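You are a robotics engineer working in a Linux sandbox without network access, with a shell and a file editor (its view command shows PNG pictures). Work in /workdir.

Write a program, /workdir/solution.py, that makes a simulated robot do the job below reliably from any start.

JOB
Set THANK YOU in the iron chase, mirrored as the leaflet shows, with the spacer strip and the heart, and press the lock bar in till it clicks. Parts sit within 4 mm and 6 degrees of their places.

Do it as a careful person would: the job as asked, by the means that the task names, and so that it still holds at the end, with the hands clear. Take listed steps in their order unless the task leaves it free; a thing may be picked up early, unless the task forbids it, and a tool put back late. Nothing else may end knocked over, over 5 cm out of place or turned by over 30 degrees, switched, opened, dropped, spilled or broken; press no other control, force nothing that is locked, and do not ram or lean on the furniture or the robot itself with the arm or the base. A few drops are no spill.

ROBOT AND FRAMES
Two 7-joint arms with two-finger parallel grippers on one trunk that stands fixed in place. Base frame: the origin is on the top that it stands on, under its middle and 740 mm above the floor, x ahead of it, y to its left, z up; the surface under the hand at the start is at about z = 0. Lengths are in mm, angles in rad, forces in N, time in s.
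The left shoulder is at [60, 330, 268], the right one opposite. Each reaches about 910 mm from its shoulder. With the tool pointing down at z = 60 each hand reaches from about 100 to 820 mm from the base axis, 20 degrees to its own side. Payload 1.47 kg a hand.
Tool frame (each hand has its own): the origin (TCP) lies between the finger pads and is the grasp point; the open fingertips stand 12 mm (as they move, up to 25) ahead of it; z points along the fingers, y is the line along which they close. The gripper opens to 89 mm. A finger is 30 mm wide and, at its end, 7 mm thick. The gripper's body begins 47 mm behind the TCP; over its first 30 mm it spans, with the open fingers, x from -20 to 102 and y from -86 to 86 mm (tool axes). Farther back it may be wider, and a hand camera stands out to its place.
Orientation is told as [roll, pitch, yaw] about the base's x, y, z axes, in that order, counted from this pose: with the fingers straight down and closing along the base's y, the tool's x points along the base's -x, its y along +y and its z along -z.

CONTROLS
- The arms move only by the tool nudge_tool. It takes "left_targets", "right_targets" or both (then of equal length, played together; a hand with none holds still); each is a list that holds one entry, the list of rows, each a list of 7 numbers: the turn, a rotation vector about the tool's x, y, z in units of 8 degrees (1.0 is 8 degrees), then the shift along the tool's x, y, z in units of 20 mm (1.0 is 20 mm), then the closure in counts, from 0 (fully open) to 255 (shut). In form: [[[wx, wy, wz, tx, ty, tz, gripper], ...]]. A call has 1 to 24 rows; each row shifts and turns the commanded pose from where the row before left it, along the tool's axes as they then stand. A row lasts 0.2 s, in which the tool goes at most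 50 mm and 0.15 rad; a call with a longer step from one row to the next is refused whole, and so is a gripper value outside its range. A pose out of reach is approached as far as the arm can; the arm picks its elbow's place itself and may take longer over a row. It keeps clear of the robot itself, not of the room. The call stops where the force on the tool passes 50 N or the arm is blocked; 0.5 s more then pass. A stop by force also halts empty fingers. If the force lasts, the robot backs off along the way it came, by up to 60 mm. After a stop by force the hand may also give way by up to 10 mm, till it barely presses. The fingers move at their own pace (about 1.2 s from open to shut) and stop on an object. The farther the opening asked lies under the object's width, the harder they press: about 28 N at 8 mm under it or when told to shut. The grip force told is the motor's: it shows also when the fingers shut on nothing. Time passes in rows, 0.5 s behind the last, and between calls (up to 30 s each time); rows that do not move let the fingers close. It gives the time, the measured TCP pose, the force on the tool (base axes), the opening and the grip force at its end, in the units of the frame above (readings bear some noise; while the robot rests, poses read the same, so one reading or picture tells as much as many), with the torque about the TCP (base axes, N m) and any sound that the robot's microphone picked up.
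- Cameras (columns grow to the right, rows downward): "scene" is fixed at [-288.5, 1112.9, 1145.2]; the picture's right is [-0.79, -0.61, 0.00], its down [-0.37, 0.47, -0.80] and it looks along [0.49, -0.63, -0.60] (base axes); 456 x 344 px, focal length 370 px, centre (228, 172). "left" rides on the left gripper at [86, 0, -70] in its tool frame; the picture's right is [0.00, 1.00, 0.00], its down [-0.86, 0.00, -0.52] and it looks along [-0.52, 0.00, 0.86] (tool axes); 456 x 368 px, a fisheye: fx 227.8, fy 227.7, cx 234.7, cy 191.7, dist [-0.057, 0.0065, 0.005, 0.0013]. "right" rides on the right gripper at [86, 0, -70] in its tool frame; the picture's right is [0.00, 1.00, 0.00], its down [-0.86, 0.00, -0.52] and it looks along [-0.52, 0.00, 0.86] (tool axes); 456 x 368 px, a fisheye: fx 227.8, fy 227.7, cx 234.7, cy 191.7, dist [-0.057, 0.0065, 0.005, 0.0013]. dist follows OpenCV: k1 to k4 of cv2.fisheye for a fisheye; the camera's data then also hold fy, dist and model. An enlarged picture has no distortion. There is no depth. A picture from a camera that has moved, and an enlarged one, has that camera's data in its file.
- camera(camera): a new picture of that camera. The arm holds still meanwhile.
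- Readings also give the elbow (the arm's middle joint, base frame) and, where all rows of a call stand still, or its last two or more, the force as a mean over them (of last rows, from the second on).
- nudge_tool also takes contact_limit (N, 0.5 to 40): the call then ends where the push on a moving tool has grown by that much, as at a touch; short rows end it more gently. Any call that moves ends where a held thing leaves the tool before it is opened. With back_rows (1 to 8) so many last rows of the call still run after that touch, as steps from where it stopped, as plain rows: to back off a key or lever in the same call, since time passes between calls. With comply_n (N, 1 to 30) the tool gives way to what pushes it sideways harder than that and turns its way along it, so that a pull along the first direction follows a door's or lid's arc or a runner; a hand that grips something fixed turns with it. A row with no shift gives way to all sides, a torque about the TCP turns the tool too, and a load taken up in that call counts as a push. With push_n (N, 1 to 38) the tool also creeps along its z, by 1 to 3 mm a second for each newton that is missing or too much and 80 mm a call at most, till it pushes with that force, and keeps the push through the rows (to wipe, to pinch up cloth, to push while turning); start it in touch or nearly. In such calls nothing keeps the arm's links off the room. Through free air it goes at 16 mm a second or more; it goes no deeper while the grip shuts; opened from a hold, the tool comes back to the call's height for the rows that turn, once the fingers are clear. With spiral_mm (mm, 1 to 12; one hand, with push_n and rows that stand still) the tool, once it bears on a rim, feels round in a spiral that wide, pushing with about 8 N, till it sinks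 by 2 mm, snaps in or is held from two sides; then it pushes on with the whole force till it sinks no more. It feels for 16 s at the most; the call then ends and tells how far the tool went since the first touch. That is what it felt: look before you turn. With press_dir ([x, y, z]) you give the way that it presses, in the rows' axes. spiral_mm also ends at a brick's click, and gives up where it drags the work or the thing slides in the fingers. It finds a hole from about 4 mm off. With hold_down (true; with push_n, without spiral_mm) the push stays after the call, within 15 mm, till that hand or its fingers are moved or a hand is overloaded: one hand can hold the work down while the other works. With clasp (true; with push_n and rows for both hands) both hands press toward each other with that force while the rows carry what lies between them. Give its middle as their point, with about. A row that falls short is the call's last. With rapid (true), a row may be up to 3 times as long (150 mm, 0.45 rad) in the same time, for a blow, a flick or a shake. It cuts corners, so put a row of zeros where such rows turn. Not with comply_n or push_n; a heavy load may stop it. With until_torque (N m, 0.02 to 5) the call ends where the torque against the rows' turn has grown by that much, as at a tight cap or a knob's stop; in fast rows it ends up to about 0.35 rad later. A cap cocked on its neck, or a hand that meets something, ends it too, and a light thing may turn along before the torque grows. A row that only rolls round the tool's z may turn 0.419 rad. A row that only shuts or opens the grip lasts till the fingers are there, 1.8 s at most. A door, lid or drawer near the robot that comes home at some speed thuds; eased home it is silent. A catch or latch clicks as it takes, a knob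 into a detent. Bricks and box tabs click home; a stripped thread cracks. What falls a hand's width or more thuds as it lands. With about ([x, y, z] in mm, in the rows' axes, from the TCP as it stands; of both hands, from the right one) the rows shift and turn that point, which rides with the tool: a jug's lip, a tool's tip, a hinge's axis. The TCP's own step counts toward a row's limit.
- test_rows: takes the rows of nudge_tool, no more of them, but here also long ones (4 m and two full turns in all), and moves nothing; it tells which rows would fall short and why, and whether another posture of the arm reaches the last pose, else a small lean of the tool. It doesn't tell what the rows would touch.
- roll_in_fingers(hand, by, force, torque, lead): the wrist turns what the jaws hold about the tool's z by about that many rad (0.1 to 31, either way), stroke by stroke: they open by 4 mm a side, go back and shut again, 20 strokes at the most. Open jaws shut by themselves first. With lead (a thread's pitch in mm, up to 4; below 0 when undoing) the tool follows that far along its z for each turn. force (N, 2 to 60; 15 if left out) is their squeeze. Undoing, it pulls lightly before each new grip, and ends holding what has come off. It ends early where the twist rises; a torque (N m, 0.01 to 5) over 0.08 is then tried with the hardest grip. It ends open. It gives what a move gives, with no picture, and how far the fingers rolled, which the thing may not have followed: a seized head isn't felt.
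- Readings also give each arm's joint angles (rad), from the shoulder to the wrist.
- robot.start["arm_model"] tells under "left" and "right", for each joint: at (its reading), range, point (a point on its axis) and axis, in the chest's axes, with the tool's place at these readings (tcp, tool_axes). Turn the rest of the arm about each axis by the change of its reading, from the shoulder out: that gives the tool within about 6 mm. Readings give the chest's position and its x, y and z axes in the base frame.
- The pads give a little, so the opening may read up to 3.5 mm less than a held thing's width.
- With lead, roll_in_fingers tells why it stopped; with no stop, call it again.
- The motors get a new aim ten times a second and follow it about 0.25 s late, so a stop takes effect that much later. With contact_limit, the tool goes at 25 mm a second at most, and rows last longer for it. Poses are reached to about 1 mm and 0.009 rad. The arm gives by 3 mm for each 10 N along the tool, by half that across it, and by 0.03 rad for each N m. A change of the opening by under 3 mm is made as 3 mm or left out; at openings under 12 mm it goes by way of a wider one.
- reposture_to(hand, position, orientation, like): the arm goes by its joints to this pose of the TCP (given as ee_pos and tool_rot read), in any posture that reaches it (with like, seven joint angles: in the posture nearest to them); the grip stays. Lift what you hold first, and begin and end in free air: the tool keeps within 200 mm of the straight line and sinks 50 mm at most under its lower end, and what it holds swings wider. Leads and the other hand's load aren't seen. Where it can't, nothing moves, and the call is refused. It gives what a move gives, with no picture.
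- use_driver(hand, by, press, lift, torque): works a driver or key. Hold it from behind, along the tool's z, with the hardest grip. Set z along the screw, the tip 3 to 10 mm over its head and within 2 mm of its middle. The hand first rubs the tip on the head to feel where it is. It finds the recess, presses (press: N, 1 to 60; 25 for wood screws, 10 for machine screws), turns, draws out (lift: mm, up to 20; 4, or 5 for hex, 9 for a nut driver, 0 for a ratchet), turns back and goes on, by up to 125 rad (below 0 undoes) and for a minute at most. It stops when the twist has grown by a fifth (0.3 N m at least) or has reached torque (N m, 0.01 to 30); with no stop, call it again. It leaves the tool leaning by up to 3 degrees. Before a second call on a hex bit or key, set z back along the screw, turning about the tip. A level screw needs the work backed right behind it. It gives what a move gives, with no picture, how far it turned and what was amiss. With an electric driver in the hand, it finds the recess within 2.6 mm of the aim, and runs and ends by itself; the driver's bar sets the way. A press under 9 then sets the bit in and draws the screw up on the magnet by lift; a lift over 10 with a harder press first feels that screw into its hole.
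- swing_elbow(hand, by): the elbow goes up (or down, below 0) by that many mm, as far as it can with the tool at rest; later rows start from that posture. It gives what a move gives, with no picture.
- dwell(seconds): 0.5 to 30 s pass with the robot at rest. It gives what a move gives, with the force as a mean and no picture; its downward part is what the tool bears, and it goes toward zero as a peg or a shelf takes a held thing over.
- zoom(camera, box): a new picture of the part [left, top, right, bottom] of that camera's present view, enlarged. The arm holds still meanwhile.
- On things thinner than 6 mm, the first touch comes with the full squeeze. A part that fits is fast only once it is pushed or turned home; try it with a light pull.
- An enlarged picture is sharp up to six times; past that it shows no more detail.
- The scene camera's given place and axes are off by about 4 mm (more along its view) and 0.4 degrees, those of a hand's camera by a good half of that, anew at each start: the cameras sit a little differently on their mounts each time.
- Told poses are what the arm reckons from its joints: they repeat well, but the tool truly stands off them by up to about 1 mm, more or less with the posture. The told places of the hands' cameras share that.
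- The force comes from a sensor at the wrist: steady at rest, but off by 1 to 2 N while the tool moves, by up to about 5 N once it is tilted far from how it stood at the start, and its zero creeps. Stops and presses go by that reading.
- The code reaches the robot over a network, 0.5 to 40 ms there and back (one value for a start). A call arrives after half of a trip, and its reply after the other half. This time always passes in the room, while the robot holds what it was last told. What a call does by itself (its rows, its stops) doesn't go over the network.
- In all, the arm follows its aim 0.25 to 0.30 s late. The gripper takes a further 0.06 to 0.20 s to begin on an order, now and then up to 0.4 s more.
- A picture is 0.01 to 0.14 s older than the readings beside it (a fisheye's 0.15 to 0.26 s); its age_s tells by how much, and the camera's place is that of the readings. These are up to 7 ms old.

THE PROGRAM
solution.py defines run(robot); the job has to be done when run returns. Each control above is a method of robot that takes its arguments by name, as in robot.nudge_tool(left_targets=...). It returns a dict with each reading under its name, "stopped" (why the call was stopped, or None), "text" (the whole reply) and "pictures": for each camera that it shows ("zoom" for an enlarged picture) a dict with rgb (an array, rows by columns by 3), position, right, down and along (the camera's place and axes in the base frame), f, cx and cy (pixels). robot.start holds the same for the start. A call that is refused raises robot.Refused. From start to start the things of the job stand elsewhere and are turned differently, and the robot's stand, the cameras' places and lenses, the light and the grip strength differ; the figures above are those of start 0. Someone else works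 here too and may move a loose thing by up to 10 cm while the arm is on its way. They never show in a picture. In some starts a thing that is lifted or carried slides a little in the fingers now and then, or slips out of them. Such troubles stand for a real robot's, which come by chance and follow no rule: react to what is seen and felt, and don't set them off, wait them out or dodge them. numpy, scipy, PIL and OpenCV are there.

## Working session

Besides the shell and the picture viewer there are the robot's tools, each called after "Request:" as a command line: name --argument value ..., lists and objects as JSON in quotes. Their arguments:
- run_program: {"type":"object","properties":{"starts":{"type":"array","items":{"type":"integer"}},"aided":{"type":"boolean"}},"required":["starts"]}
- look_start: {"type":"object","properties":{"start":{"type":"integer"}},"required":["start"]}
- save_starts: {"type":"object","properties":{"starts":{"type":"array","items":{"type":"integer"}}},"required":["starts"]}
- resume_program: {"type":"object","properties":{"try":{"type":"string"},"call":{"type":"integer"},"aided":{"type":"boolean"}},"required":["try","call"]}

Start 0 reads:
time_s: 0.0
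left_ee_pos: [388.9, 509.4, 324.9]
left_tool_rot: [0.0, 0.004, 0.0]
left_wrist_force: [0.0, 0.0, 0.0]
left_torque: [0.0, 0.0, 0.0]
left_width: 88.8
left_finger_force: 0.0
left_joint angles: [-0.787, -0.363, 0.239, 2.114, 0.084, 1.386, 2.564]
left_elbow: [29.1, 280.9, 560.1]
right_ee_pos: [385.9, 67.5, 344.7]
right_tool_rot: [0.0, 0.0, 0.0]
right_wrist_force: [0.0, 0.0, 0.0]
right_torque: [0.0, 0.0, 0.0]
right_width: 88.8
right_finger_force: 0.1
right_joint angles: [0.833, 0.127, 0.058, 1.555, -0.007, 1.461, -2.251]
right_elbow: [118.0, -261.9, 552.1]
chest position: [-0.1, 0.2, 268.0]
chest axes: [[1.0, 0.0, 0.0], [0.0, 1.0, 0.0], [0.0, 0.0, 1.0]]
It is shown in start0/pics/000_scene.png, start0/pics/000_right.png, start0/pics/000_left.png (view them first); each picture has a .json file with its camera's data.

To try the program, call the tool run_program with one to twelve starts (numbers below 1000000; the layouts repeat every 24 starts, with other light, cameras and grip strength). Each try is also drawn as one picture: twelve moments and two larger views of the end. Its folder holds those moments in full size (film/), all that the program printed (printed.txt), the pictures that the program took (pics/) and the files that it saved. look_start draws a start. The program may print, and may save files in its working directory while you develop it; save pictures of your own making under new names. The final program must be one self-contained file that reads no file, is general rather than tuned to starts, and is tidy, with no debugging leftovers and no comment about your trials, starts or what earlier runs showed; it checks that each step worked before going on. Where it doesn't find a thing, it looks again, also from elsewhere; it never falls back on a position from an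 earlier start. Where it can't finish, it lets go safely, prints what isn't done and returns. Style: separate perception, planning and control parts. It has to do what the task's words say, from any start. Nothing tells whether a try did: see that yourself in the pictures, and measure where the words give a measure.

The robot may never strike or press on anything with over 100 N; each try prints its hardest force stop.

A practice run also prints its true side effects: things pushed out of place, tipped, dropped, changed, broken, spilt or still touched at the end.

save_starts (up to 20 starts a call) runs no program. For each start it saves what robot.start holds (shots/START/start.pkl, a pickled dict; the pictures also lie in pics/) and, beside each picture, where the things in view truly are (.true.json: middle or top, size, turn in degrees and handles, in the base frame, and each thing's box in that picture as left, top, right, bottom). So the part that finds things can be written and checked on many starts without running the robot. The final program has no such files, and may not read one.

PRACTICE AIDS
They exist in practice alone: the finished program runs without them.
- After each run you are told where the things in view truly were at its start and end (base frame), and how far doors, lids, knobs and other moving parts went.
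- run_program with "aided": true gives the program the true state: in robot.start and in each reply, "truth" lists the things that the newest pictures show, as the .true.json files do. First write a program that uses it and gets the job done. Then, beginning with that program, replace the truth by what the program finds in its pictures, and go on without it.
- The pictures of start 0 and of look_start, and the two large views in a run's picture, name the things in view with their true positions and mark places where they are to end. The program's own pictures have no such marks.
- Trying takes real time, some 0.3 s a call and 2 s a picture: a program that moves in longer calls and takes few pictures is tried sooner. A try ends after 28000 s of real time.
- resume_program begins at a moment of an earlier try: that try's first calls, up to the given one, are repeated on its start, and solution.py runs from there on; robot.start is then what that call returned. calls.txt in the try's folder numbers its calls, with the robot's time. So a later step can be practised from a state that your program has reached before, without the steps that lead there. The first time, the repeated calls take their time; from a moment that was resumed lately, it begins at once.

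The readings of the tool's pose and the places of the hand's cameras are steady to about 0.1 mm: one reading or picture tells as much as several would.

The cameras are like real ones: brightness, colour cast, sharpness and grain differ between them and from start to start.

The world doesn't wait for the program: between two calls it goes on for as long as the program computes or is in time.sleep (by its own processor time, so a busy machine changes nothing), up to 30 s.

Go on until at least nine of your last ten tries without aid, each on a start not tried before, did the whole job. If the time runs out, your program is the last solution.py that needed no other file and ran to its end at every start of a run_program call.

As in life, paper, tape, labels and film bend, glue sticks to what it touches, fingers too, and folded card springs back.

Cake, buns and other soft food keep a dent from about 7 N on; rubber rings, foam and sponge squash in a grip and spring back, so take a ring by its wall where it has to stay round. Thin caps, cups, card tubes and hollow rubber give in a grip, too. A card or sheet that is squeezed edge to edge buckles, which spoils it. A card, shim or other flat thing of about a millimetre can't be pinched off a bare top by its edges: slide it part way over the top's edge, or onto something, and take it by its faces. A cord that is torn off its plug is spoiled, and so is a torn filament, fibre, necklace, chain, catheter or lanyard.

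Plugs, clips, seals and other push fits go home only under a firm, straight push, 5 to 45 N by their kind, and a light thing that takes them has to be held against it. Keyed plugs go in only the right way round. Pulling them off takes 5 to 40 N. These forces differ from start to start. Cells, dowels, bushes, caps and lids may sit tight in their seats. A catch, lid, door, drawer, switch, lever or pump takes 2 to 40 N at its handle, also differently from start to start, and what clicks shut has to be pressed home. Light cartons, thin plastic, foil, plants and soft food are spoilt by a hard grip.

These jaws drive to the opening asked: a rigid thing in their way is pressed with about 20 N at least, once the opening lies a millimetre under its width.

```bash
cd /workdir; ls -laR . | head -50; cat start0/pics/*.json; nproc; python3 -V
```

```text
.:
total 16
drwxr-xr-x  4 agent agent 4096 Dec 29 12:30 .
drwxr-xr-x 22 root  root  4096 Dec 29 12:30 ..
drwxr-xr-x  2 agent agent 4096 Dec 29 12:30 pics
drwxr-xr-x  3 agent agent 4096 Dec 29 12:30 start0

./pics:
total 8
drwxr-xr-x 2 agent agent 4096 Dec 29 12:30 .
drwxr-xr-x 4 agent agent 4096 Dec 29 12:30 ..

./start0:
total 12
drwxr-xr-x 3 agent agent 4096 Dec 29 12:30 .
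drwxr-xr-x 4 agent agent 4096 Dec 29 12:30 ..
drwxr-xr-x 2 agent agent 4096 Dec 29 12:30 pics

./start0/pics:
total 832
drwxr-xr-x 2 agent agent   4096 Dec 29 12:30 .
drwxr-xr-x 3 agent agent   4096 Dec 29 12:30 ..
-rw-r--r-- 1 agent agent    266 Jan  1  1970 000_left.json
-rw-r--r-- 1 agent agent 278113 Jan  1  1970 000_left.png
-rw-r--r-- 1 agent agent    265 Jan  1  1970 000_right.json
-rw-r--r-- 1 agent agent 268197 Jan  1  1970 000_right.png
-rw-r--r-- 1 agent agent    198 Jan  1  1970 000_scene.json
-rw-r--r-- 1 agent agent 280569 Jan  1  1970 000_scene.png
{"position": [304.0, 509.0, 396.0], "right": [-0.0018, 1.0, 0.0008], "down": [0.8579, 0.0011, 0.5138], "along": [0.5138, 0.0017, -0.8579], "f": 227.8, "cx": 234.7, "cy": 191.7, "fy": 227.7, "dist": [-0.057, 0.0065, 0.005, 0.0013], "model": "fisheye", "age_s": 0.207}{"position": [300.9, 67.6, 414.7], "right": [-0.0006, 1.0, 0.0012], "down": [0.8556, -0.0001, 0.5178], "along": [0.5178, 0.0014, -0.8556], "f": 227.8, "cx": 234.7, "cy": 191.7, "fy": 227.7, "dist": [-0.057, 0.0065, 0.005, 0.0013], "model": "fisheye", "age_s": 0.23}{"position": [-288.5, 1112.9, 1145.2], "right": [-0.789, -0.6145, 0.0], "down": [-0.3691, 0.4739, -0.7995], "along": [0.4912, -0.6307, -0.6007], "f": 370.0, "cx": 228.0, "cy": 172.0, "age_s": 0.024}2
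Python 3.13.15
```

View /workdir/start0/pics/000_scene.png

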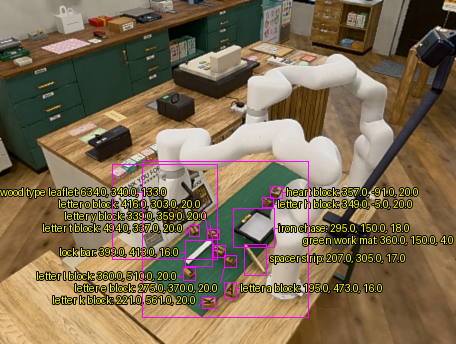

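View /workdir/start0/pics/000_right.png

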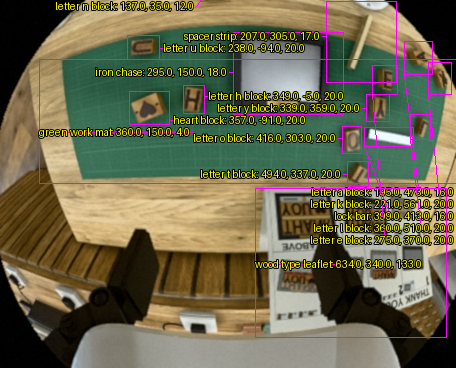

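View /workdir/start0/pics/000_left.png

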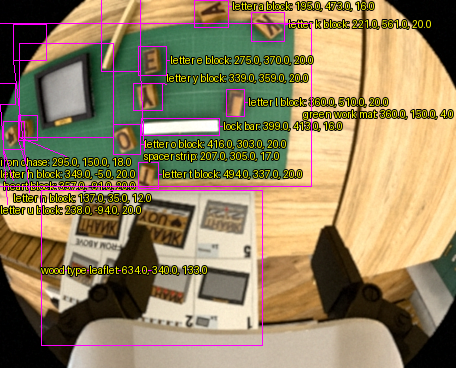

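Request:
save_starts --starts '[0,1,2,3,4,5,6,7,8,9,10,11]'

```text
shots/0: start.pkl, pics/000_scene.true.json, pics/000_right.true.json, pics/000_left.true.json
shots/1: start.pkl, pics/000_scene.true.json, pics/000_right.true.json, pics/000_left.true.json
shots/2: start.pkl, pics/000_scene.true.json, pics/000_right.true.json, pics/000_left.true.json
shots/3: start.pkl, pics/000_scene.true.json, pics/000_right.true.json, pics/000_left.true.json
shots/4: start.pkl, pics/000_scene.true.json, pics/000_right.true.json, pics/000_left.true.json
shots/5: start.pkl, pics/000_scene.true.json, pics/000_right.true.json, pics/000_left.true.json
shots/6: start.pkl, pics/000_scene.true.json, pics/000_right.true.json, pics/000_left.true.json
shots/7: start.pkl, pics/000_scene.true.json, pics/000_right.true.json, pics/000_left.true.json
shots/8: start.pkl, pics/000_scene.true.json, pics/000_right.true.json, pics/000_left.true.json
shots/9: start.pkl, pics/000_scene.true.json, pics/000_right.true.json, pics/000_left.true.json
shots/10: start.pkl, pics/000_scene.true.json, pics/000_right.true.json, pics/000_left.true.json
shots/11: start.pkl, pics/000_scene.true.json, pics/000_right.true.json, pics/000_left.true.json
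```

```bash
cd /workdir; ls shots shots/0 shots/0/*; cat shots/0/pics/*right*.true.json; python3 -c "
import pickle
d=pickle.load(open('shots/0/start.pkl','rb'))
for k,v in d.items():
    if k!='pictures': print(k,v)
for k,v in d['pictures'].items(): print(k,{a:b for a,b in v.items() if a!='rgb'})
"; pip list 2>/dev/null
```

```text
shots/0/start.pkl

shots:
0
1
10
11
2
3
4
5
6
7
8
9

shots/0:
pics
start.pkl

shots/0/pics:
000_left.json
000_left.png
000_left.true.json
000_right.json
000_right.png
000_right.true.json
000_scene.json
000_scene.png
000_scene.true.json
{"time_s": 0.0, "things": [{"name": "iron chase", "centre": [295.0, 150.0, 18.0], "size": [168.0, 136.0, 19.0], "yaw": -90.0, "tilt": 0, "foot_top_z": [8.0, 27.0], "box": [233, 32, 343, 114]}, {"name": "letter t block", "centre": [494.0, 337.0, 20.0], "size": [27.0, 42.0, 23.0], "yaw": -112.0, "tilt": 0, "foot_top_z": [8.0, 31.0], "box": [347, 161, 368, 186]}, {"name": "letter h block", "centre": [349.0, -5.0, 20.0], "size": [28.0, 42.0, 23.0], "yaw": -102.0, "tilt": 0, "foot_top_z": [8.0, 31.0], "box": [183, 85, 204, 113]}, {"name": "letter a block", "centre": [195.0, 473.0, 16.0], "size": [30.0, 42.0, 23.0], "yaw": -158.0, "tilt": 14, "foot_top_z": [0.0, 33.0], "box": [404, 41, 432, 74]}, {"name": "letter n block", "centre": [137.0, 35.0, 12.0], "size": [29.0, 42.0, 23.0], "yaw": -172.0, "tilt": 0, "foot_top_z": [0.0, 23.0], "box": [200, -19, 229, 1]}, {"name": "letter k block", "centre": [221.0, 561.0, 20.0], "size": [26.0, 42.0, 23.0], "yaw": 134.0, "tilt": 0, "foot_top_z": [8.0, 31.0], "box": [428, 62, 451, 94]}, {"name": "letter y block", "centre": [339.0, 359.0, 20.0], "size": [28.0, 42.0, 23.0], "yaw": -84.0, "tilt": 0, "foot_top_z": [8.0, 31.0], "box": [366, 94, 389, 121]}, {"name": "letter o block",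 "centre": [416.0, 303.0, 20.0], "size": [30.0, 42.0, 23.0], "yaw": -75.0, "tilt": 0, "foot_top_z": [8.0, 31.0], "box": [342, 126, 361, 153]}, {"name": "letter u block", "centre": [238.0, -94.0, 20.0], "size": [28.0, 42.0, 23.0], "yaw": -6.0, "tilt": 0, "foot_top_z": [8.0, 31.0], "box": [127, 35, 159, 59]}, {"name": "heart block", "centre": [357.0, -91.0, 20.0], "size": [54.0, 42.0, 23.0], "yaw": -75.0, "tilt": 0, "foot_top_z": [8.0, 31.0], "box": [129, 91, 169, 124]}, {"name": "spacer strip", "centre": [207.0, 305.0, 17.0], "size": [140.0, 9.0, 18.0], "yaw": 158.0, "tilt": 7, "foot_top_z": [0.0, 34.0], "box": [326, 1, 396, 82]}, {"name": "lock bar", "centre": [399.0, 413.0, 16.0], "size": [138.0, 16.0, 21.0], "yaw": 89.0, "tilt": 90, "foot_top_z": [8.0, 24.0], "box": [364, 127, 413, 146]}, {"name": "letter l block", "centre": [360.0, 510.0, 20.0], "size": [22.0, 42.0, 23.0], "yaw": -100.0, "tilt": 0, "foot_top_z": [8.0, 31.0], "box": [410, 114, 430, 139]}, {"name": "green work mat", "centre": [360.0, 150.0, 4.0], "size": [920.0, 300.0, 8.0], "yaw": -90.0, "tilt": 0, "foot_top_z": [0.0, 8.0], "box": [39, 59, 465, 183]}, {"name": "letter e block", "centre": [275.0, 370.0, 20.0], "size": [24.0, 42.0, 23.0], "yaw": -86.0, "tilt": 0, "foot_top_z": [8.0, 31.0], "box": [372, 65, 397, 94]}, {"name": "wood type leaflet", "centre": [634.0, 340.0, 133.0], "size": [420.0, 193.0, 265.0], "yaw": -90.0, "tilt": 0, "foot_top_z": [0.0, 265.0], "box": [255, 188, 446, 337]}]}stopped None
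text time_s: 0.0
left_ee_pos: [388.9, 509.4, 324.9]
left_tool_rot: [0.0, 0.004, 0.0]
left_wrist_force: [0.0, 0.0, 0.0]
left_torque: [0.0, 0.0, 0.0]
left_width: 88.8
left_finger_force: 0.0
left_joint angles: [-0.787, -0.363, 0.239, 2.114, 0.084, 1.386, 2.564]
left_elbow: [29.1, 280.9, 560.1]
right_ee_pos: [385.9, 67.5, 344.7]
right_tool_rot: [0.0, 0.0, 0.0]
right_wrist_force: [0.0, 0.0, 0.0]
right_torque: [0.0, 0.0, 0.0]
right_width: 88.8
right_finger_force: 0.1
right_joint angles: [0.833, 0.127, 0.058, 1.555, -0.007, 1.461, -2.251]
right_elbow: [118.0, -261.9, 552.1]
chest position: [-0.1, 0.2, 268.0]
chest axes: [[1.0, 0.0, 0.0], [0.0, 1.0, 0.0], [0.0, 0.0, 1.0]]
time_s 0.0
left_ee_pos [388.9, 509.4, 324.9]
left_tool_rot [0.0, 0.004, 0.0]
left_wrist_force [0.0, 0.0, 0.0]
left_torque [0.0, 0.0, 0.0]
left_width 88.8
left_finger_force 0.0
left_joint angles [-0.787, -0.363, 0.239, 2.114, 0.084, 1.386, 2.564]
left_elbow [29.1, 280.9, 560.1]
right_ee_pos [385.9, 67.5, 344.7]
right_tool_rot [0.0, 0.0, 0.0]
right_wrist_force [0.0, 0.0, 0.0]
right_torque [0.0, 0.0, 0.0]
right_width 88.8
right_finger_force 0.1
right_joint angles [0.833, 0.127, 0.058, 1.555, -0.007, 1.461, -2.251]
right_elbow [118.0, -261.9, 552.1]
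chest position [-0.1, 0.2, 268.0]
chest axes [[1.0, 0.0, 0.0], [0.0, 1.0, 0.0], [0.0, 0.0, 1.0]]
arm_model {'left': {'at': [-0.78714, -0.36285, 0.23894, 2.11359, 0.08343, 1.38579, 2.56337], 'range': [[-3.05433, 3.05433], [-2.02458, 2.05949], [-3.05433, 3.05433], [-0.05236, 3.15905], [-3.05433, 3.05433], [-1.65806, 3.10669], [-3.05433, 3.05433]], 'point': [[60.0, 330.0, 0.0], [60.0, 330.0, 0.0], [-13.4, 256.3, 273.9], [29.0, 281.3, 292.1], [326.3, 467.9, 303.7], [326.3, 467.9, 303.7], [389.5, 509.4, 206.4]], 'axis': [[0.0, 0.0, -1.0], [-0.7083, 0.7059, 0.0], [0.2506, 0.2515, -0.9349], [-0.532, 0.8426, 0.084], [-0.822, -0.5377, 0.1876], [-0.547, 0.8371, 0.0022], [0.0043, 0.0002, 1.0]], 'slides': [False, False, False, False, False, False, False], 'tcp': [388.9, 509.4, 56.6], 'tool_axes': [[-1.0, -0.0006, 0.0043], [-0.0006, 1.0, -0.0002], [-0.0043, -0.0002, -1.0]]}, 'right': {'at': [0.832, 0.12654, 0.05707, 1.55422, -0.0075, 1.46067, -2.25165], 'range': [[-3.05433, 3.05433], [-2.02458, 2.05949], [-3.05433, 3.05433], [-0.05236, 3.15905], [-3.05433, 3.05433], [-1.65806, 3.10669], [-3.05433, 3.05433]], 'point': [[60.0, -330.0, 0.0], [60.0, -330.0, 0.0], [84.9, -302.7, 290.7], [117.7, -262.2, 284.1], [338.0, 8.4, 323.6], [338.0, 8.4, 323.6], [385.9, 67.5, 226.6]], 'axis': [[0.0, 0.0, 1.0], [-0.7392, 0.6735, 0.0], [0.085, 0.0933, 0.992], [-0.7761, 0.6305, 0.0072], [0.6261, 0.772, -0.1096], [-0.7767, 0.6299, -0.0002], [0.0003, 0.0, -1.0]], 'slides': [False, False, False, False, False, False, False], 'tcp': [385.9, 67.5, 76.8], 'tool_axes': [[-1.0, 0.0006, -0.0003], [0.0006, 1.0, 0.0], [0.0003, 0.0, -1.0]]}}
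scene {'position': array([-288.5, 1112.9, 1145.2]), 'right': array([-0.789 , -0.6145,  0.    ]), 'down': array([-0.3691,  0.4739, -0.7995]), 'along': array([ 0.4912, -0.6307, -0.6007]), 'f': 370.0, 'cx': 228.0, 'cy': 172.0, 'age_s': 0.024}
right {'position': array([300.9,  67.6, 414.7]), 'right': array([-6.0e-04,  1.0e+00,  1.2e-03]), 'down': array([ 8.556e-01, -1.000e-04,  5.178e-01]), 'along': array([ 0.5178,  0.0014, -0.8556]), 'f': 227.8, 'cx': 234.7, 'cy': 191.7, 'fy': 227.7, 'dist': array([-0.057 ,  0.0065,  0.005 ,  0.0013]), 'model': 'fisheye', 'age_s': 0.23}
left {'position': array([304., 509., 396.]), 'right': array([-1.8e-03,  1.0e+00,  8.0e-04]), 'down': array([0.8579, 0.0011, 0.5138]), 'along': array([ 0.5138,  0.0017, -0.8579]), 'f': 227.8, 'cx': 234.7, 'cy': 191.7, 'fy': 227.7, 'dist': array([-0.057 ,  0.0065,  0.005 ,  0.0013]), 'model': 'fisheye', 'age_s': 0.207}
```

Request:
save_starts --starts '[12,13,14,15,16,17,18,19,20,21,22,23]'

```text
shots/12: start.pkl, pics/000_scene.true.json, pics/000_right.true.json, pics/000_left.true.json
shots/13: start.pkl, pics/000_scene.true.json, pics/000_right.true.json, pics/000_left.true.json
shots/14: start.pkl, pics/000_scene.true.json, pics/000_right.true.json, pics/000_left.true.json
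shots/15: start.pkl, pics/000_scene.true.json, pics/000_right.true.json, pics/000_left.true.json
shots/16: start.pkl, pics/000_scene.true.json, pics/000_right.true.json, pics/000_left.true.json
shots/17: start.pkl, pics/000_scene.true.json, pics/000_right.true.json, pics/000_left.true.json
shots/18: start.pkl, pics/000_scene.true.json, pics/000_right.true.json, pics/000_left.true.json
shots/19: start.pkl, pics/000_scene.true.json, pics/000_right.true.json, pics/000_left.true.json
shots/20: start.pkl, pics/000_scene.true.json, pics/000_right.true.json, pics/000_left.true.json
shots/21: start.pkl, pics/000_scene.true.json, pics/000_right.true.json, pics/000_left.true.json
shots/22: start.pkl, pics/000_scene.true.json, pics/000_right.true.json, pics/000_left.true.json
shots/23: start.pkl, pics/000_scene.true.json, pics/000_right.true.json, pics/000_left.true.json
```

```bash
cd /workdir; cat > summ.py <<'E'
import json,glob,pickle
def things(s):
    th={}
    for c in ['scene','left','right']:
        for t in json.load(open(f'shots/{s}/pics/000_{c}.true.json'))['things']:
            th[t['name']]=t
    return th
if __name__=='__main__':
  for s in range(24):
    th=things(s)
    d=pickle.load(open(f'shots/{s}/start.pkl','rb'))
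    print('---',s,[int(v) for v in d['left_ee_pos']],[int(v) for v in d['right_ee_pos']])
    o=[]
    for n,t in sorted(th.items()):
        n=n.replace('letter ','').replace(' block','')[:6]
        if 'size' not in t: o.append(str(t)); continue
        o.append(f"{n}({t['centre'][0]:.0f},{t['centre'][1]:.0f},{t['centre'][2]:.0f} y{t['yaw']:.0f}"+(f" T{t['tilt']})" if t['tilt'] else ")"))
    print(' '.join(o))
E
python3 summ.py | tail -36
```

```text
--- 6 [455, -78, 272] [376, -417, 326]
green (303,-220,4 y-89) heart(346,-358,20 y-63) iron c(151,-498,17 y167 T4) a(167,184,20 y121) e(213,-2,20 y-85) h(448,-343,20 y91) k(226,217,20 y-2) l(295,140,20 y-99) n(154,-73,20 y16) o(276,23,20 y99) t(153,127,20 y-139) u(240,-644,20 y24) y(148,61,20 y-136) lock b(382,150,16 y-121 T90) spacer(408,-132,17 y-128) wood t(588,-22,133 y-91)
--- 7 [390, 249, 285] [374, -115, 354]
green (310,0,4 y-90) heart(384,-284,20 y-44) iron c(217,5,18 y-177) a(152,219,18 y49 T16) e(225,220,20 y-86) h(403,-112,20 y-1) k(440,313,20 y166) l(310,360,20 y-100) n(185,131,20 y46) o(285,418,20 y45) t(293,162,20 y39) u(227,-354,20 y-88) y(293,290,20 y69) lock b(388,184,16 y119 T90) spacer(162,419,17 y169) wood t(582,179,133 y-93)
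--- 8 [348, 305, 334] [462, 13, 328]
green (360,50,4 y-90) heart(419,-33,20 y-152) iron c(238,29,18 y-82) a(195,326,17 y-40 T13) e(275,270,20 y-86) h(500,-67,20 y146) k(392,519,18 y169 T16) l(360,410,20 y-100) n(231,203,20 y-59) o(457,73,20 y169) t(453,453,20 y-43) u(213,-105,20 y-66) y(497,318,20 y98) lock b(200,499,15 y-42 T95) spacer(400,198,17 y49) wood t(638,241,133 y-89)
--- 9 [186, 710, 308] [389, 37, 348]
green (310,200,4 y-90) heart(375,105,20 y167) iron c(158,-42,17 y173 T5) a(179,598,20 y159) e(225,420,20 y-86) h(470,-29,17 y68 T15) k(367,238,20 y-103) l(310,560,20 y-100) n(265,352,20 y-10) o(172,483,20 y-29) t(323,386,20 y45) u(164,-159,20 y124) y(364,467,20 y1) lock b(337,639,16 y4 T90) receip(770,30,186 y90) spacer(387,349,17 y-86)
--- 10 [355, 296, 326] [463, -6, 259]
green (351,35,4 y-90) heart(542,-226,12 y174) iron c(252,67,18 y-172) a(206,501,19 y-65 T30) e(265,255,20 y-86) h(428,-64,20 y-29) k(194,400,19 y81 T20) l(349,395,20 y-100) n(259,-82,20 y38) o(307,490,20 y-64) t(335,303,20 y97) u(220,-404,20 y-128) y(383,85,20 y69) lock b(484,465,16 y86 T90) spacer(469,112,17 y-124) wood t(629,294,133 y-90)
--- 11 [389, 249, 337] [488, -112, 276]
heart(476,-331,17 y-122 T10) iron c(179,29,18 y-110) a(448,453,20 y-19) e(225,270,20 y-86) h(411,-110,20 y-79) k(189,403,20 y9) n(140,187,16 y73 T13) o(424,356,20 y-109) t(405,104,20 y46) u(176,-400,20 y-46) y(438,263,20 y-85) lock b(349,506,16 y29 T90) outlet(770,-120,172 y90) receip(770,-120,186 y90) spacer(336,215,17 y-1) wood t(584,240,133 y-90)
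--- 12 [93, 729, 311] [462, 6, 290]
green (354,149,4 y-90) heart(483,-79,20 y-129) iron c(244,169,18 y103) a(345,308,20 y8) h(378,-18,20 y-166) k(194,347,17 y44 T15) n(310,23,20 y31) o(251,579,20 y105) t(195,426,17 y-119 T14) u(176,-135,15 y60 T19) y(494,282,20 y-129) lock b(251,493,16 y-176 T90) outlet(820,-20,172 y90) receip(820,-20,186 y90) spacer(417,361,17 y10) wood t(634,340,133 y-90)
--- 13 [389, -39, 313] [549, -330, 215]
butter(820,-240,167 y-94) heart(366,-502,20 y94) iron c(173,-492,18 y179) a(147,219,18 y101 T16) h(355,-410,20 y-100) k(166,-28,20 y-65) n(249,-377,20 y-101) o(418,191,20 y176) t(160,93,20 y-146) u(159,-321,20 y152) y(216,235,20 y66) lock b(309,48,16 y85 T90) outlet(770,-370,172 y90) receip(770,-370,186 y90) spacer(359,-80,17 y154)
--- 14 [384, 304, 329] [456, -77, 247]
green (310,100,4 y-90) heart(475,-86,17 y57 T10) iron c(190,21,18 y-168) a(360,178,20 y15) h(380,-312,20 y153) k(291,288,20 y-48) n(238,136,20 y-79) o(236,546,20 y22) t(299,196,20 y105) u(85,-187,12 y-44) y(443,390,20 y-130) lock b(257,436,16 y96 T90) outlet(770,-70,172 y90) receip(770,-70,186 y90) spacer(411,282,17 y119) wood t(584,290,133 y-90)
--- 15 [68, 730, 278] [462, 11, 271]
butter(822,158,192 y-92) green (314,215,4 y-90) heart(480,-50,17 y-32 T10) iron c(180,97,18 y2) a(158,583,18 y172 T24) h(476,31,17 y89 T16) k(320,626,20 y7) l(315,575,20 y-100) o(238,382,20 y12) t(157,478,17 y-20 T21) u(237,-43,20 y27) y(240,648,20 y84) lock b(452,622,16 y87 T90) outlet(770,30,172 y90) receip(770,30,186 y90) spacer(279,476,17 y-7)
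--- 16 [426, 478, 309] [462, -31, 351]
green (310,50,4 y-90) heart(483,-235,16 y63 T9) iron c(183,62,18 y-137) a(261,331,20 y95) h(402,-337,20 y3) k(422,359,20 y-62) l(310,410,20 y-100) n(145,-114,17 y-64 T12) o(233,490,20 y73) t(448,116,20 y-168) y(151,260,17 y7 T23) lock b(421,464,16 y-127 T90) outlet(770,-120,172 y90) receip(770,-120,186 y90) spacer(408,237,17 y-116) wood t(584,240,133 y-90)
--- 17 [186, 710, 285] [490, 22, 251]
green (318,221,4 y-90) heart(421,91,20 y-76) iron c(247,163,18 y-113) a(179,552,20 y-69) h(368,-83,20 y10) k(446,472,20 y-156) l(316,581,20 y-99) n(235,349,20 y53) o(380,272,20 y14) t(441,257,20 y167) u(173,-155,20 y-32) y(334,443,20 y-147) lock b(220,646,16 y159 T90) outlet(770,30,172 y90) receip(770,30,186 y90) spacer(182,417,17 y94)
--- 18 [376, 518, 310] [453, 90, 264]
green (360,150,4 y-90) heart(333,-37,20 y-129) iron c(236,150,18 y117) a(291,566,20 y48) e(275,370,20 y-86) h(338,-111,20 y-78) k(382,296,20 y-40) l(360,510,20 y-100) n(317,291,20 y-113) o(338,373,20 y13) t(491,246,20 y-148) u(240,-94,20 y115) y(198,426,17 y30 T15) lock b(480,449,16 y100 T90) spacer(435,320,17 y-86) wood t(631,327,133 y-91)
--- 19 [346, 504, 290] [462, 6, 355]
heart(471,-94,18 y52 T11) iron c(161,-26,18 y102) a(220,521,20 y-98) e(225,420,20 y-86) h(309,66,20 y-172) k(446,428,20 y88) l(310,560,20 y-100) n(173,266,20 y-130) o(162,498,20 y-22) t(168,600,20 y19) y(387,489,20 y158) lock b(334,643,16 y-9 T90) outlet(770,30,172 y90) receip(770,30,186 y90) spacer(369,335,17 y-53) wood t(584,390,133 y-90)
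--- 20 [340, 314, 340] [387, -58, 276]
green (360,100,4 y-90) heart(530,-178,16 y-10 T10) iron c(303,17,18 y-163) a(200,331,17 y70 T15) e(275,320,20 y-86) h(375,-110,20 y98) k(295,546,20 y-155) l(360,460,20 y-100) n(201,197,18 y-62 T15) o(217,516,20 y82) t(494,321,20 y-67) u(218,-343,20 y17) y(323,272,20 y94) lock b(419,353,16 y79 T90) spacer(351,160,17 y155) wood t(634,290,133 y-90)
--- 21 [186, 710, 321] [665, -329, 216]
heart(349,-81,20 y168) iron c(172,198,18 y89) a(371,559,20 y-97) h(279,-25,20 y86) k(450,579,20 y-170) l(310,560,20 y-100) n(198,28,20 y-112) o(250,639,20 y13) t(164,417,20 y4) u(173,-132,20 y49) y(334,620,20 y93) lock b(375,426,16 y-156 T90) outlet(770,-380,172 y90) {'name': 'receipt printer cord', 'centre': [856.0, -44.0, 172.0], 'corners': [[800.0, 30.0, 197.0], [935.0, -120.0, 190.0], [937.0, -109.0, 182.0], [831.0, 34.0, 179.0]], 'top_z': 203.0, 'box': [386, 264, 466, 325]} spacer(384,297,17 y-87) till p(770,-380,186 y90)
--- 22 [365, 140, 316] [377, -104, 321]
green (360,-50,4 y-90) heart(364,-297,20 y-99) iron c(302,-9,18 y77) a(493,253,20 y-2) e(275,170,20 y-86) h(458,-447,20 y65) k(362,133,20 y-18) l(360,310,20 y-100) n(152,-34,12 y178) o(215,200,20 y20) t(199,302,17 y50 T15) u(234,-452,20 y-67) y(474,184,20 y159) lock b(417,404,16 y-89 T90) spacer(504,373,17 y101) wood t(640,148,133 y-89)
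--- 23 [387, 510, 308] [462, 3, 301]
green (353,113,4 y-90) heart(492,-180,20 y28) iron c(218,58,18 y23) a(349,562,20 y86) e(268,333,20 y-86) h(491,-81,20 y-24) k(194,474,18 y69 T16) l(353,473,20 y-100) n(206,267,20 y-32) o(485,449,20 y101) t(359,195,20 y-11) u(308,-75,20 y59) y(477,291,20 y-142) lock b(425,553,16 y104 T90) receip(820,-20,186 y90) spacer(200,386,17 y3 T6)
```

```bash
cd /workdir; python3 -c "
import cv2,numpy as np
ims=[cv2.imread(f'shots/{s}/pics/000_scene.png') for s in range(12)]
cv2.imwrite('m1.png',np.vstack([np.hstack(ims[i*4:i*4+4]) for i in range(3)]))
"
```

```text
(no output)
```

View /workdir/m1.png

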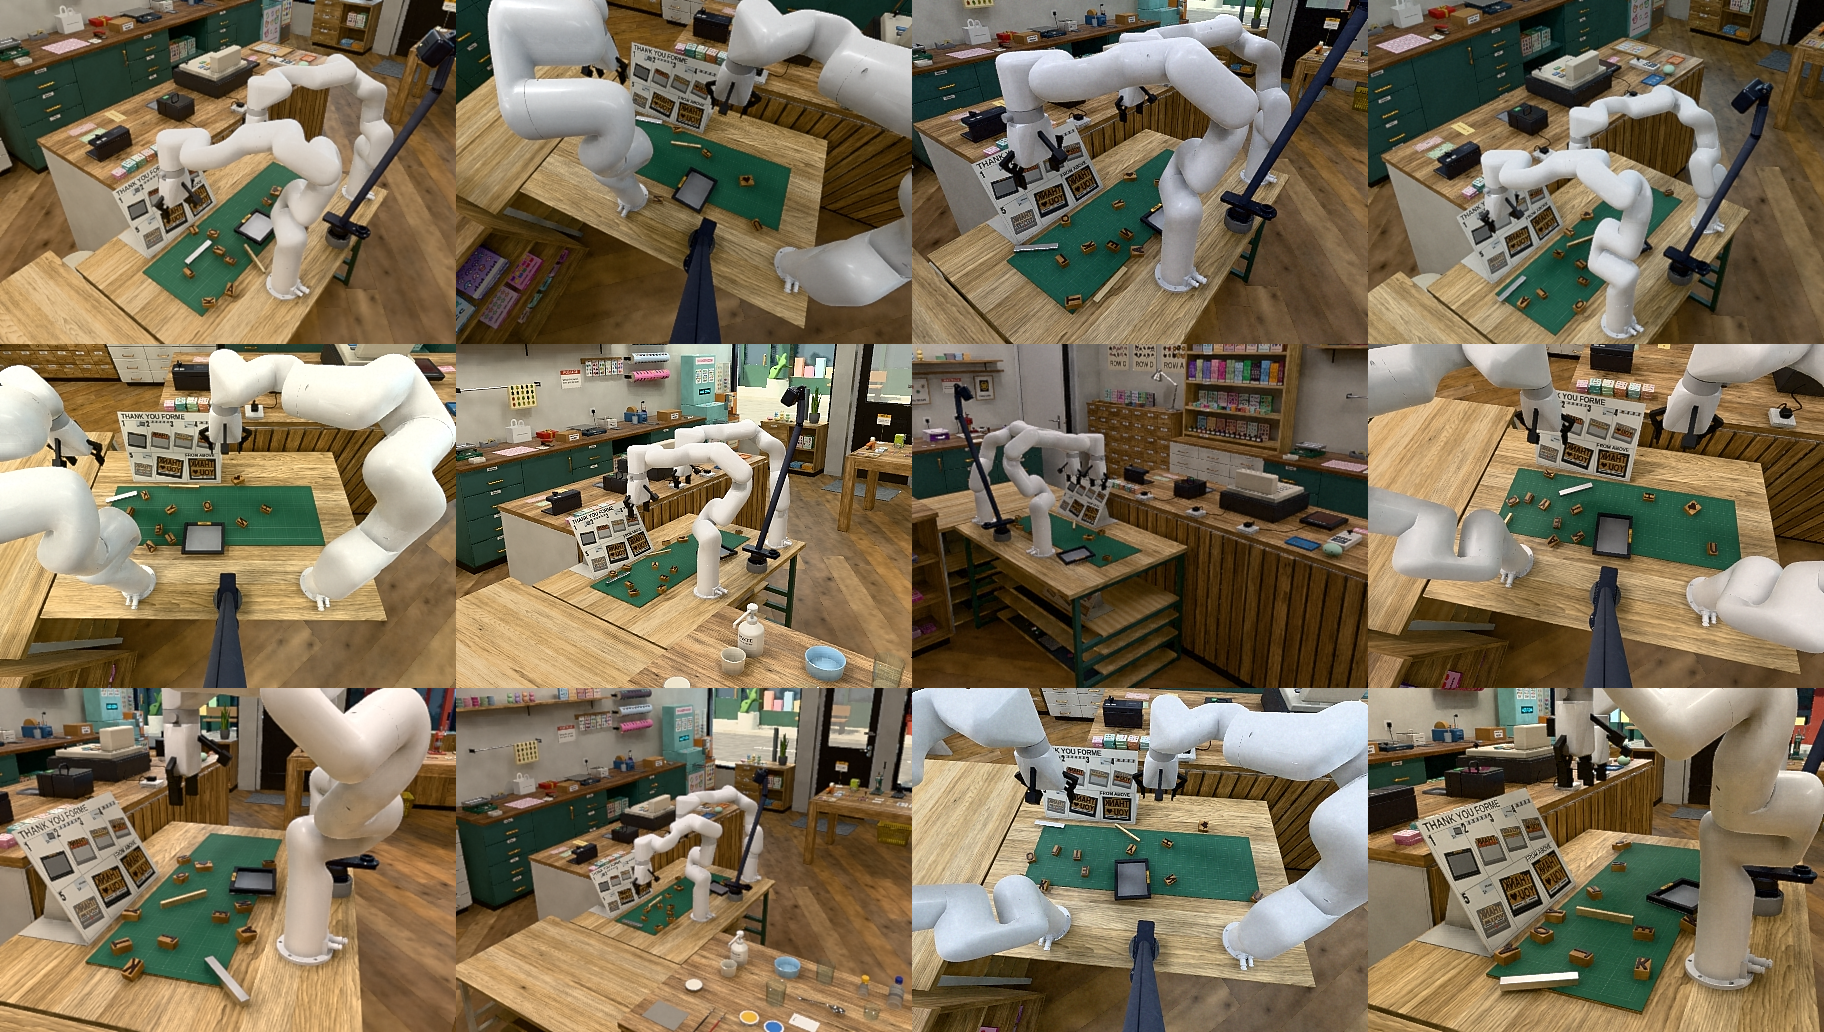

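```bash
cd /workdir; cat > base.py <<'E'
import numpy as np, cv2
from scipy.spatial.transform import Rotation as Rot
R0=np.diag([-1.,1,-1])
def rpy2R(r): return Rot.from_euler('xyz',r).as_matrix()@R0
def R2rpy(R): return Rot.from_matrix(R@R0).as_euler('xyz')
def Rz(a): return Rot.from_rotvec([0,0,a]).as_matrix()
def Ry(a): return Rot.from_rotvec([0,a,0]).as_matrix()
def Rx(a): return Rot.from_rotvec([a,0,0]).as_matrix()
class Arm:
    def __init__(s,robot,side):
        s.r=robot;s.side=side;s.g=0;s.upd(robot.start)
    def upd(s,o):
        s.o=o;s.p=np.array(o[s.side+'_ee_pos'],float);s.R=rpy2R(o[s.side+'_tool_rot'])
    def rows(s,p,R,step=45,rstep=.14,g=None):
        p=np.array(p,float);rv=Rot.from_matrix(s.R.T@R).as_rotvec()
        n=max(1,int(np.ceil(max(np.linalg.norm(p-s.p)/step,np.linalg.norm(rv)/rstep))))
        rows=[];Rc=s.R.copy()
        for i in range(n):
            rows.append([*(rv/n/np.radians(8)),*(Rc.T@(p-s.p)/n/20),s.g if g is None else g])
            Rc=Rc@Rot.from_rotvec(rv/n).as_matrix()
        return [[float(v) for v in r] for r in rows]
    def go(s,p,R=None,g=None,step=45,**k):
        if g is not None: s.g=g
        rows=s.rows(p,s.R if R is None else R,step=step)
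        for i in range(0,len(rows),24):
            o=s.r.nudge_tool(**{s.side+'_targets':[rows[i:i+24]]},**k);s.upd(o)
        return o
E
cat base.py > solution.py; cat >> solution.py <<'E'
def run(robot):
    L=Arm(robot,'left');Rr=Arm(robot,'right')
    o=L.go([470,340,260],Ry(-0.55)@R0)
    print(o['text'],o['pictures'].keys())
    o=robot.camera(camera='left');print(o['text'],o['pictures'].keys())
    for box in ([120,60,350,300],[120,60,240,180],[230,60,350,180],[120,170,240,290],[230,170,350,290]):
        o=robot.zoom(camera='left',box=box);z=o['pictures']['zoom'];print(z['rgb'].shape,{k:v for k,v in z.items() if k!='rgb'})
    print(o['text'])
E
```

```text
(no output)
```

Request:
run_program --starts '[0]'

```text
start 0: the program ran to its end; ended at 2 s after 7 calls; force stops 0; side effects: none; picture: runs/003_start0/film.png
truly, at the start (base frame, mm): iron chase middle [295.0, 150.0, 18.0], turned -90.0 degrees; letter t block middle [494.0, 337.0, 20.0], turned -112.0 degrees; letter h block middle [349.0, -5.0, 20.0], turned -102.0 degrees; letter a block middle [195.0, 473.0, 16.0], turned -158.0 degrees; letter n block middle [137.0, 35.0, 12.0], turned -172.0 degrees; letter k block middle [221.0, 561.0, 20.0], turned 134.0 degrees; letter y block middle [339.0, 359.0, 20.0], turned -84.0 degrees; letter o block middle [416.0, 303.0, 20.0], turned -75.0 degrees; letter u block middle [238.0, -94.0, 20.0], turned -6.0 degrees; heart block middle [357.0, -91.0, 20.0], turned -75.0 degrees; spacer strip middle [207.0, 305.0, 17.0], turned 158.0 degrees; lock bar middle [399.0, 413.0, 16.0], turned 89.0 degrees; letter l block middle [360.0, 510.0, 20.0], turned -100.0 degrees; green work mat middle [360.0, 150.0, 4.0], turned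 -90.0 degrees; letter e block middle [275.0, 370.0, 20.0], turned -86.0 degrees; wood type leaflet middle [634.0, 340.0, 133.0], turned -90.0 degrees
truly, at the end (base frame, mm): iron chase middle [295.0, 150.0, 18.0], turned -90.0 degrees; letter t block middle [494.0, 337.0, 20.0], turned -112.0 degrees; letter h block middle [349.0, -5.0, 20.0], turned -102.0 degrees; letter a block middle [195.0, 473.0, 16.0], turned -158.0 degrees; letter n block middle [137.0, 35.0, 12.0], turned -172.0 degrees; letter k block middle [221.0, 561.0, 20.0], turned 134.0 degrees; letter y block middle [339.0, 359.0, 20.0], turned -84.0 degrees; letter o block middle [416.0, 303.0, 20.0], turned -75.0 degrees; letter u block middle [238.0, -94.0, 20.0], turned -6.0 degrees; heart block middle [357.0, -91.0, 20.0], turned -75.0 degrees; spacer strip middle [207.0, 305.0, 17.0], turned 158.0 degrees; lock bar middle [399.0, 413.0, 16.0], turned 89.0 degrees; wood type leaflet middle [634.0, 340.0, 133.0], turned -90.0 degrees; letter e block middle [275.0, 370.0, 20.0], turned -86.0 degrees; letter l block middle [360.0, 510.0, 20.0], turned -100.0 degrees; green work mat middle [360.0, 150.0, 4.0], turned -90.0 degrees
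time_s: 1.6
left_ee_pos: [469.6, 340.1, 259.7]
left_tool_rot: [0.002, -0.546, 0.0]
left_wrist_force: [-0.4, -0.9, 0.0]
left_torque: [0.11, -0.05, 0.08]
left_width: 88.8
left_finger_force: 0.0
left_joint angles: [-0.499, -0.641, 0.471, 2.667, 0.564, 0.564, 2.704]
left_elbow: [-48.9, 242.9, 531.1]
right_ee_pos: [385.8, 67.5, 344.7]
right_tool_rot: [0.0, 0.0, 0.0]
right_wrist_force: [0.1, -0.2, 0.0]
right_torque: [0.02, 0.01, 0.0]
right_width: 88.8
right_finger_force: 0.0
right_joint angles: [0.833, 0.126, 0.058, 1.555, -0.007, 1.461, -2.251]
right_elbow: [118.0, -261.9, 552.1]
left joints allow a turn about the tool's z of: [6.283, -0.698]
chest position: [-0.1, 0.2, 268.0]
chest axes: [[1.0, 0.0, 0.0], [0.0, 1.0, 0.0], [0.0, 0.0, 1.0]] dict_keys([])
taken dict_keys(['left'])
(456, 456, 3) {'position': array([360.4, 339.6, 276. ]), 'right': array([-0.0013,  1.    ,  0.0021]), 'down': array([ 0.4614, -0.0012,  0.8872]), 'along': array([ 0.8872,  0.0021, -0.4614]), 'f': 335.7, 'cx': 227.0, 'cy': 256.8, 'age_s': 0.219}
(456, 456, 3) {'position': array([360.4, 339.6, 276. ]), 'right': array([-0.0012,  1.    ,  0.0019]), 'down': array([ 0.461 , -0.0011,  0.8874]), 'along': array([ 0.8874,  0.0019, -0.461 ]), 'f': 639.5, 'cx': 432.0, 'cy': 488.6, 'age_s': 0.216}
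(456, 456, 3) {'position': array([360.4, 339.6, 276.1]), 'right': array([-0.001 ,  1.    ,  0.0018]), 'down': array([ 0.4608, -0.0011,  0.8875]), 'along': array([ 0.8876,  0.0017, -0.4608]), 'f': 638.5, 'cx': 21.5, 'cy': 488.5, 'age_s': 0.212}
(456, 456, 3) {'position': array([360.4, 339.6, 276.1]), 'right': array([-9.0e-04,  1.0e+00,  1.6e-03]), 'down': array([ 0.4607, -0.001 ,  0.8876]), 'along': array([ 0.8876,  0.0015, -0.4607]), 'f': 714.1, 'cx': 438.0, 'cy': 78.1, 'age_s': 0.209}
(456, 456, 3) {'position': array([360.4, 339.7, 276.1]), 'right': array([-8.0e-04,  1.0e+00,  1.5e-03]), 'down': array([ 0.4605, -0.0009,  0.8877]), 'along': array([ 0.8877,  0.0014, -0.4605]), 'f': 712.8, 'cx': 15.5, 'cy': 78.0, 'age_s': 0.205}
3.13 times; it has an f, cx and cy of its own
```

```bash
cd /workdir; ls runs/003_start0 runs/003_start0/*/; cat runs/003_start0/calls.txt; python3 -c "
import cv2,numpy as np,glob
f=sorted(glob.glob('runs/003_start0/pics/*zoom*.png'));print(f)
ims=[cv2.imread(x)[::-1,::-1] for x in f]
cv2.imwrite('m1.png',np.vstack([np.hstack([ims[4],ims[3],ims[0]]),np.hstack([ims[2],ims[1],ims[0]])]))
"
```

```text
runs/003_start0:
calls.txt
film
film.png
pics
printed.txt
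solution.py

runs/003_start0/film/:
00_0s.png
01_0s.png
02_0s.png
03_0s.png
04_0s.png
05_0s.png
06_2s.png
07_2s.png
08_2s.png
09_2s.png
10_2s.png
11_2s.png

runs/003_start0/pics/:
000_left.json
000_left.png
000_right.json
000_right.png
000_scene.json
000_scene.png
002_left.json
002_left.png
003_zoom.json
003_zoom.png
004_zoom.json
004_zoom.png
005_zoom.json
005_zoom.png
006_zoom.json
006_zoom.png
007_zoom.json
007_zoom.png
1 1.6 s nudge_tool
2 1.6 s camera
3 1.6 s zoom
4 1.7 s zoom
5 1.7 s zoom
6 1.7 s zoom
7 1.8 s zoom
['runs/003_start0/pics/003_zoom.png', 'runs/003_start0/pics/004_zoom.png', 'runs/003_start0/pics/005_zoom.png', 'runs/003_start0/pics/006_zoom.png', 'runs/003_start0/pics/007_zoom.png']
```

View /workdir/m1.png

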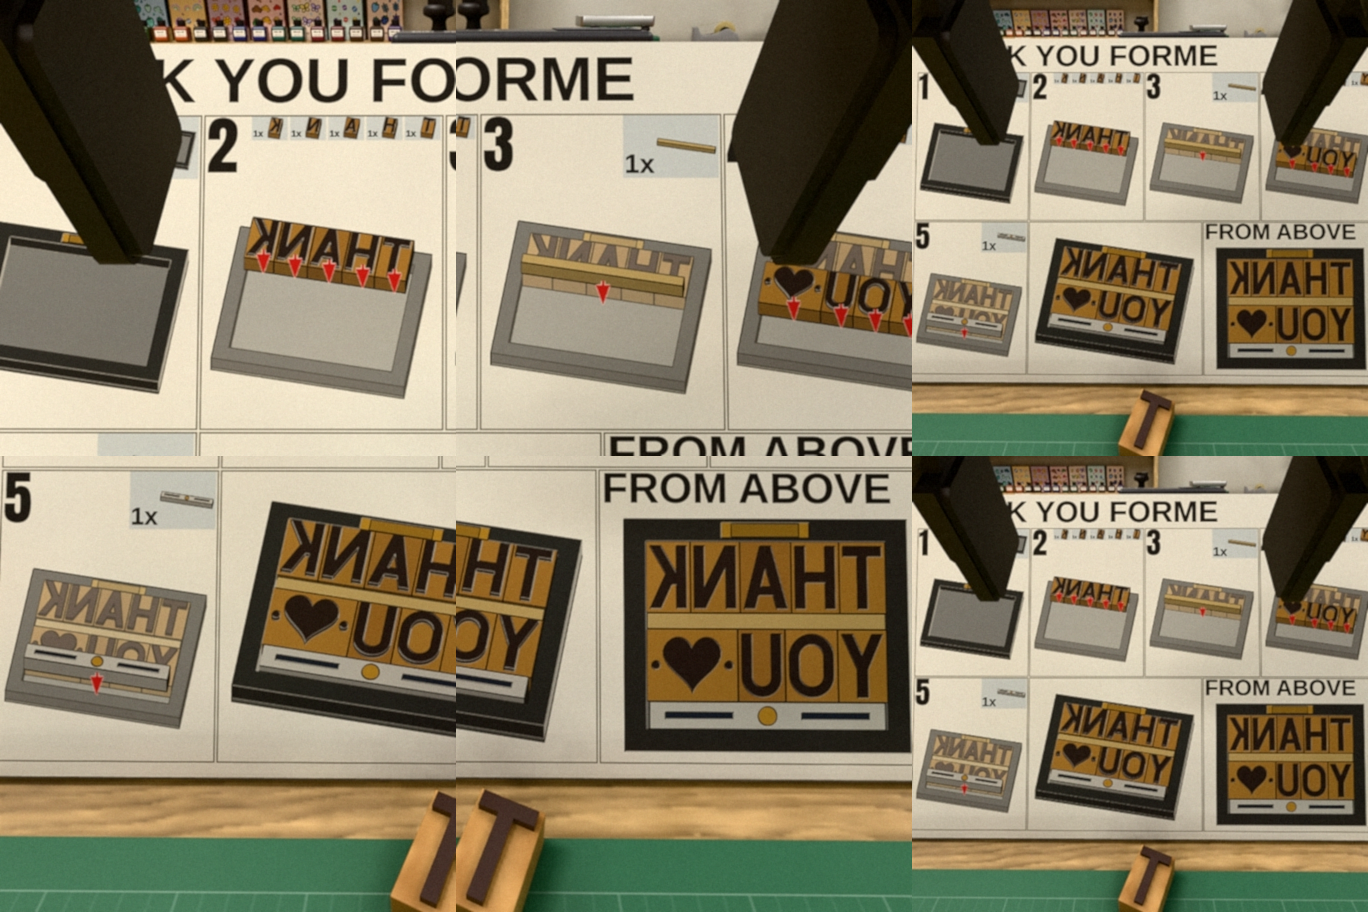

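```bash
cd /workdir; cat >> base.py <<'E'
def proj(c,P):
    P=np.atleast_2d(P)-c['position'];x,y,z=P@c['right'],P@c['down'],P@c['along']
    if c.get('model')=='fisheye':
        r=np.hypot(x,y)+1e-9;t=np.arctan2(r,z);k=c['dist'];td=t*(1+k[0]*t**2+k[1]*t**4+k[2]*t**6+k[3]*t**8)
        return np.c_[c['cx']+c['f']*td*x/r,c['cy']+c['fy']*td*y/r]
    return np.c_[c['cx']+c['f']*x/z,c['cy']+c['f']*y/z]
def camof(A):
    R=A.R
    return dict(position=A.p+R@[86,0,-70],right=R@[0,1,0],down=R@[-.857,0,-.515],along=R@[-.515,0,.857],f=227.8,fy=227.7,cx=234.7,cy=191.7,dist=[-0.057,0.0065,0.005,0.0013],model='fisheye')
def zoomat(A,P,rad):
    c=camof(A);u=proj(c,P)[0];h=rad/np.linalg.norm(P-c['position'])*228
    return A.r.zoom(camera=A.side,box=[float(max(0,u[0]-h)),float(max(0,u[1]-h)),float(min(456,u[0]+h)),float(min(368,u[1]+h))])['pictures']['zoom']
E
cat base.py > solution.py; cat >> solution.py <<'E'
def run(robot):
    L=Arm(robot,'left');Rr=Arm(robot,'right')
    Rr.go([350,-200,330])
    o=L.go([380,150,170],R0)
    zoomat(L,np.array([295,150,20.]),100)
    zoomat(L,np.array([350,150,20.]),45)
    zoomat(L,np.array([240,150,20.]),45)
    o=L.go([300,150,90],R0)
    zoomat(L,np.array([350,150,20.]),90)
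    o=L.go([300,150,90],Rz(np.pi/2)@R0)
    zoomat(L,np.array([295,220,20.]),70)
    o=L.go([300,150,90],Rz(np.pi)@R0);print(o['text'])
    zoomat(L,np.array([240,150,20.]),90)
    o=L.go([399,413,90],Rz(np.pi)@R0)
    zoomat(L,np.array([399,413,20.]),80)
    o=L.go([399,413,90],Rz(np.pi/2)@R0)
    zoomat(L,np.array([399,370,20.]),40)
    o=L.go([399,413,90],R0)
    zoomat(L,np.array([399,413,20.]),80)
    zoomat(L,np.array([339,359,20.]),35)
    zoomat(L,np.array([416,303,20.]),35)
    o=L.go([300,305,150],R0)
    zoomat(L,np.array([207,305,20.]),80)
E
```

```text
(no output)
```

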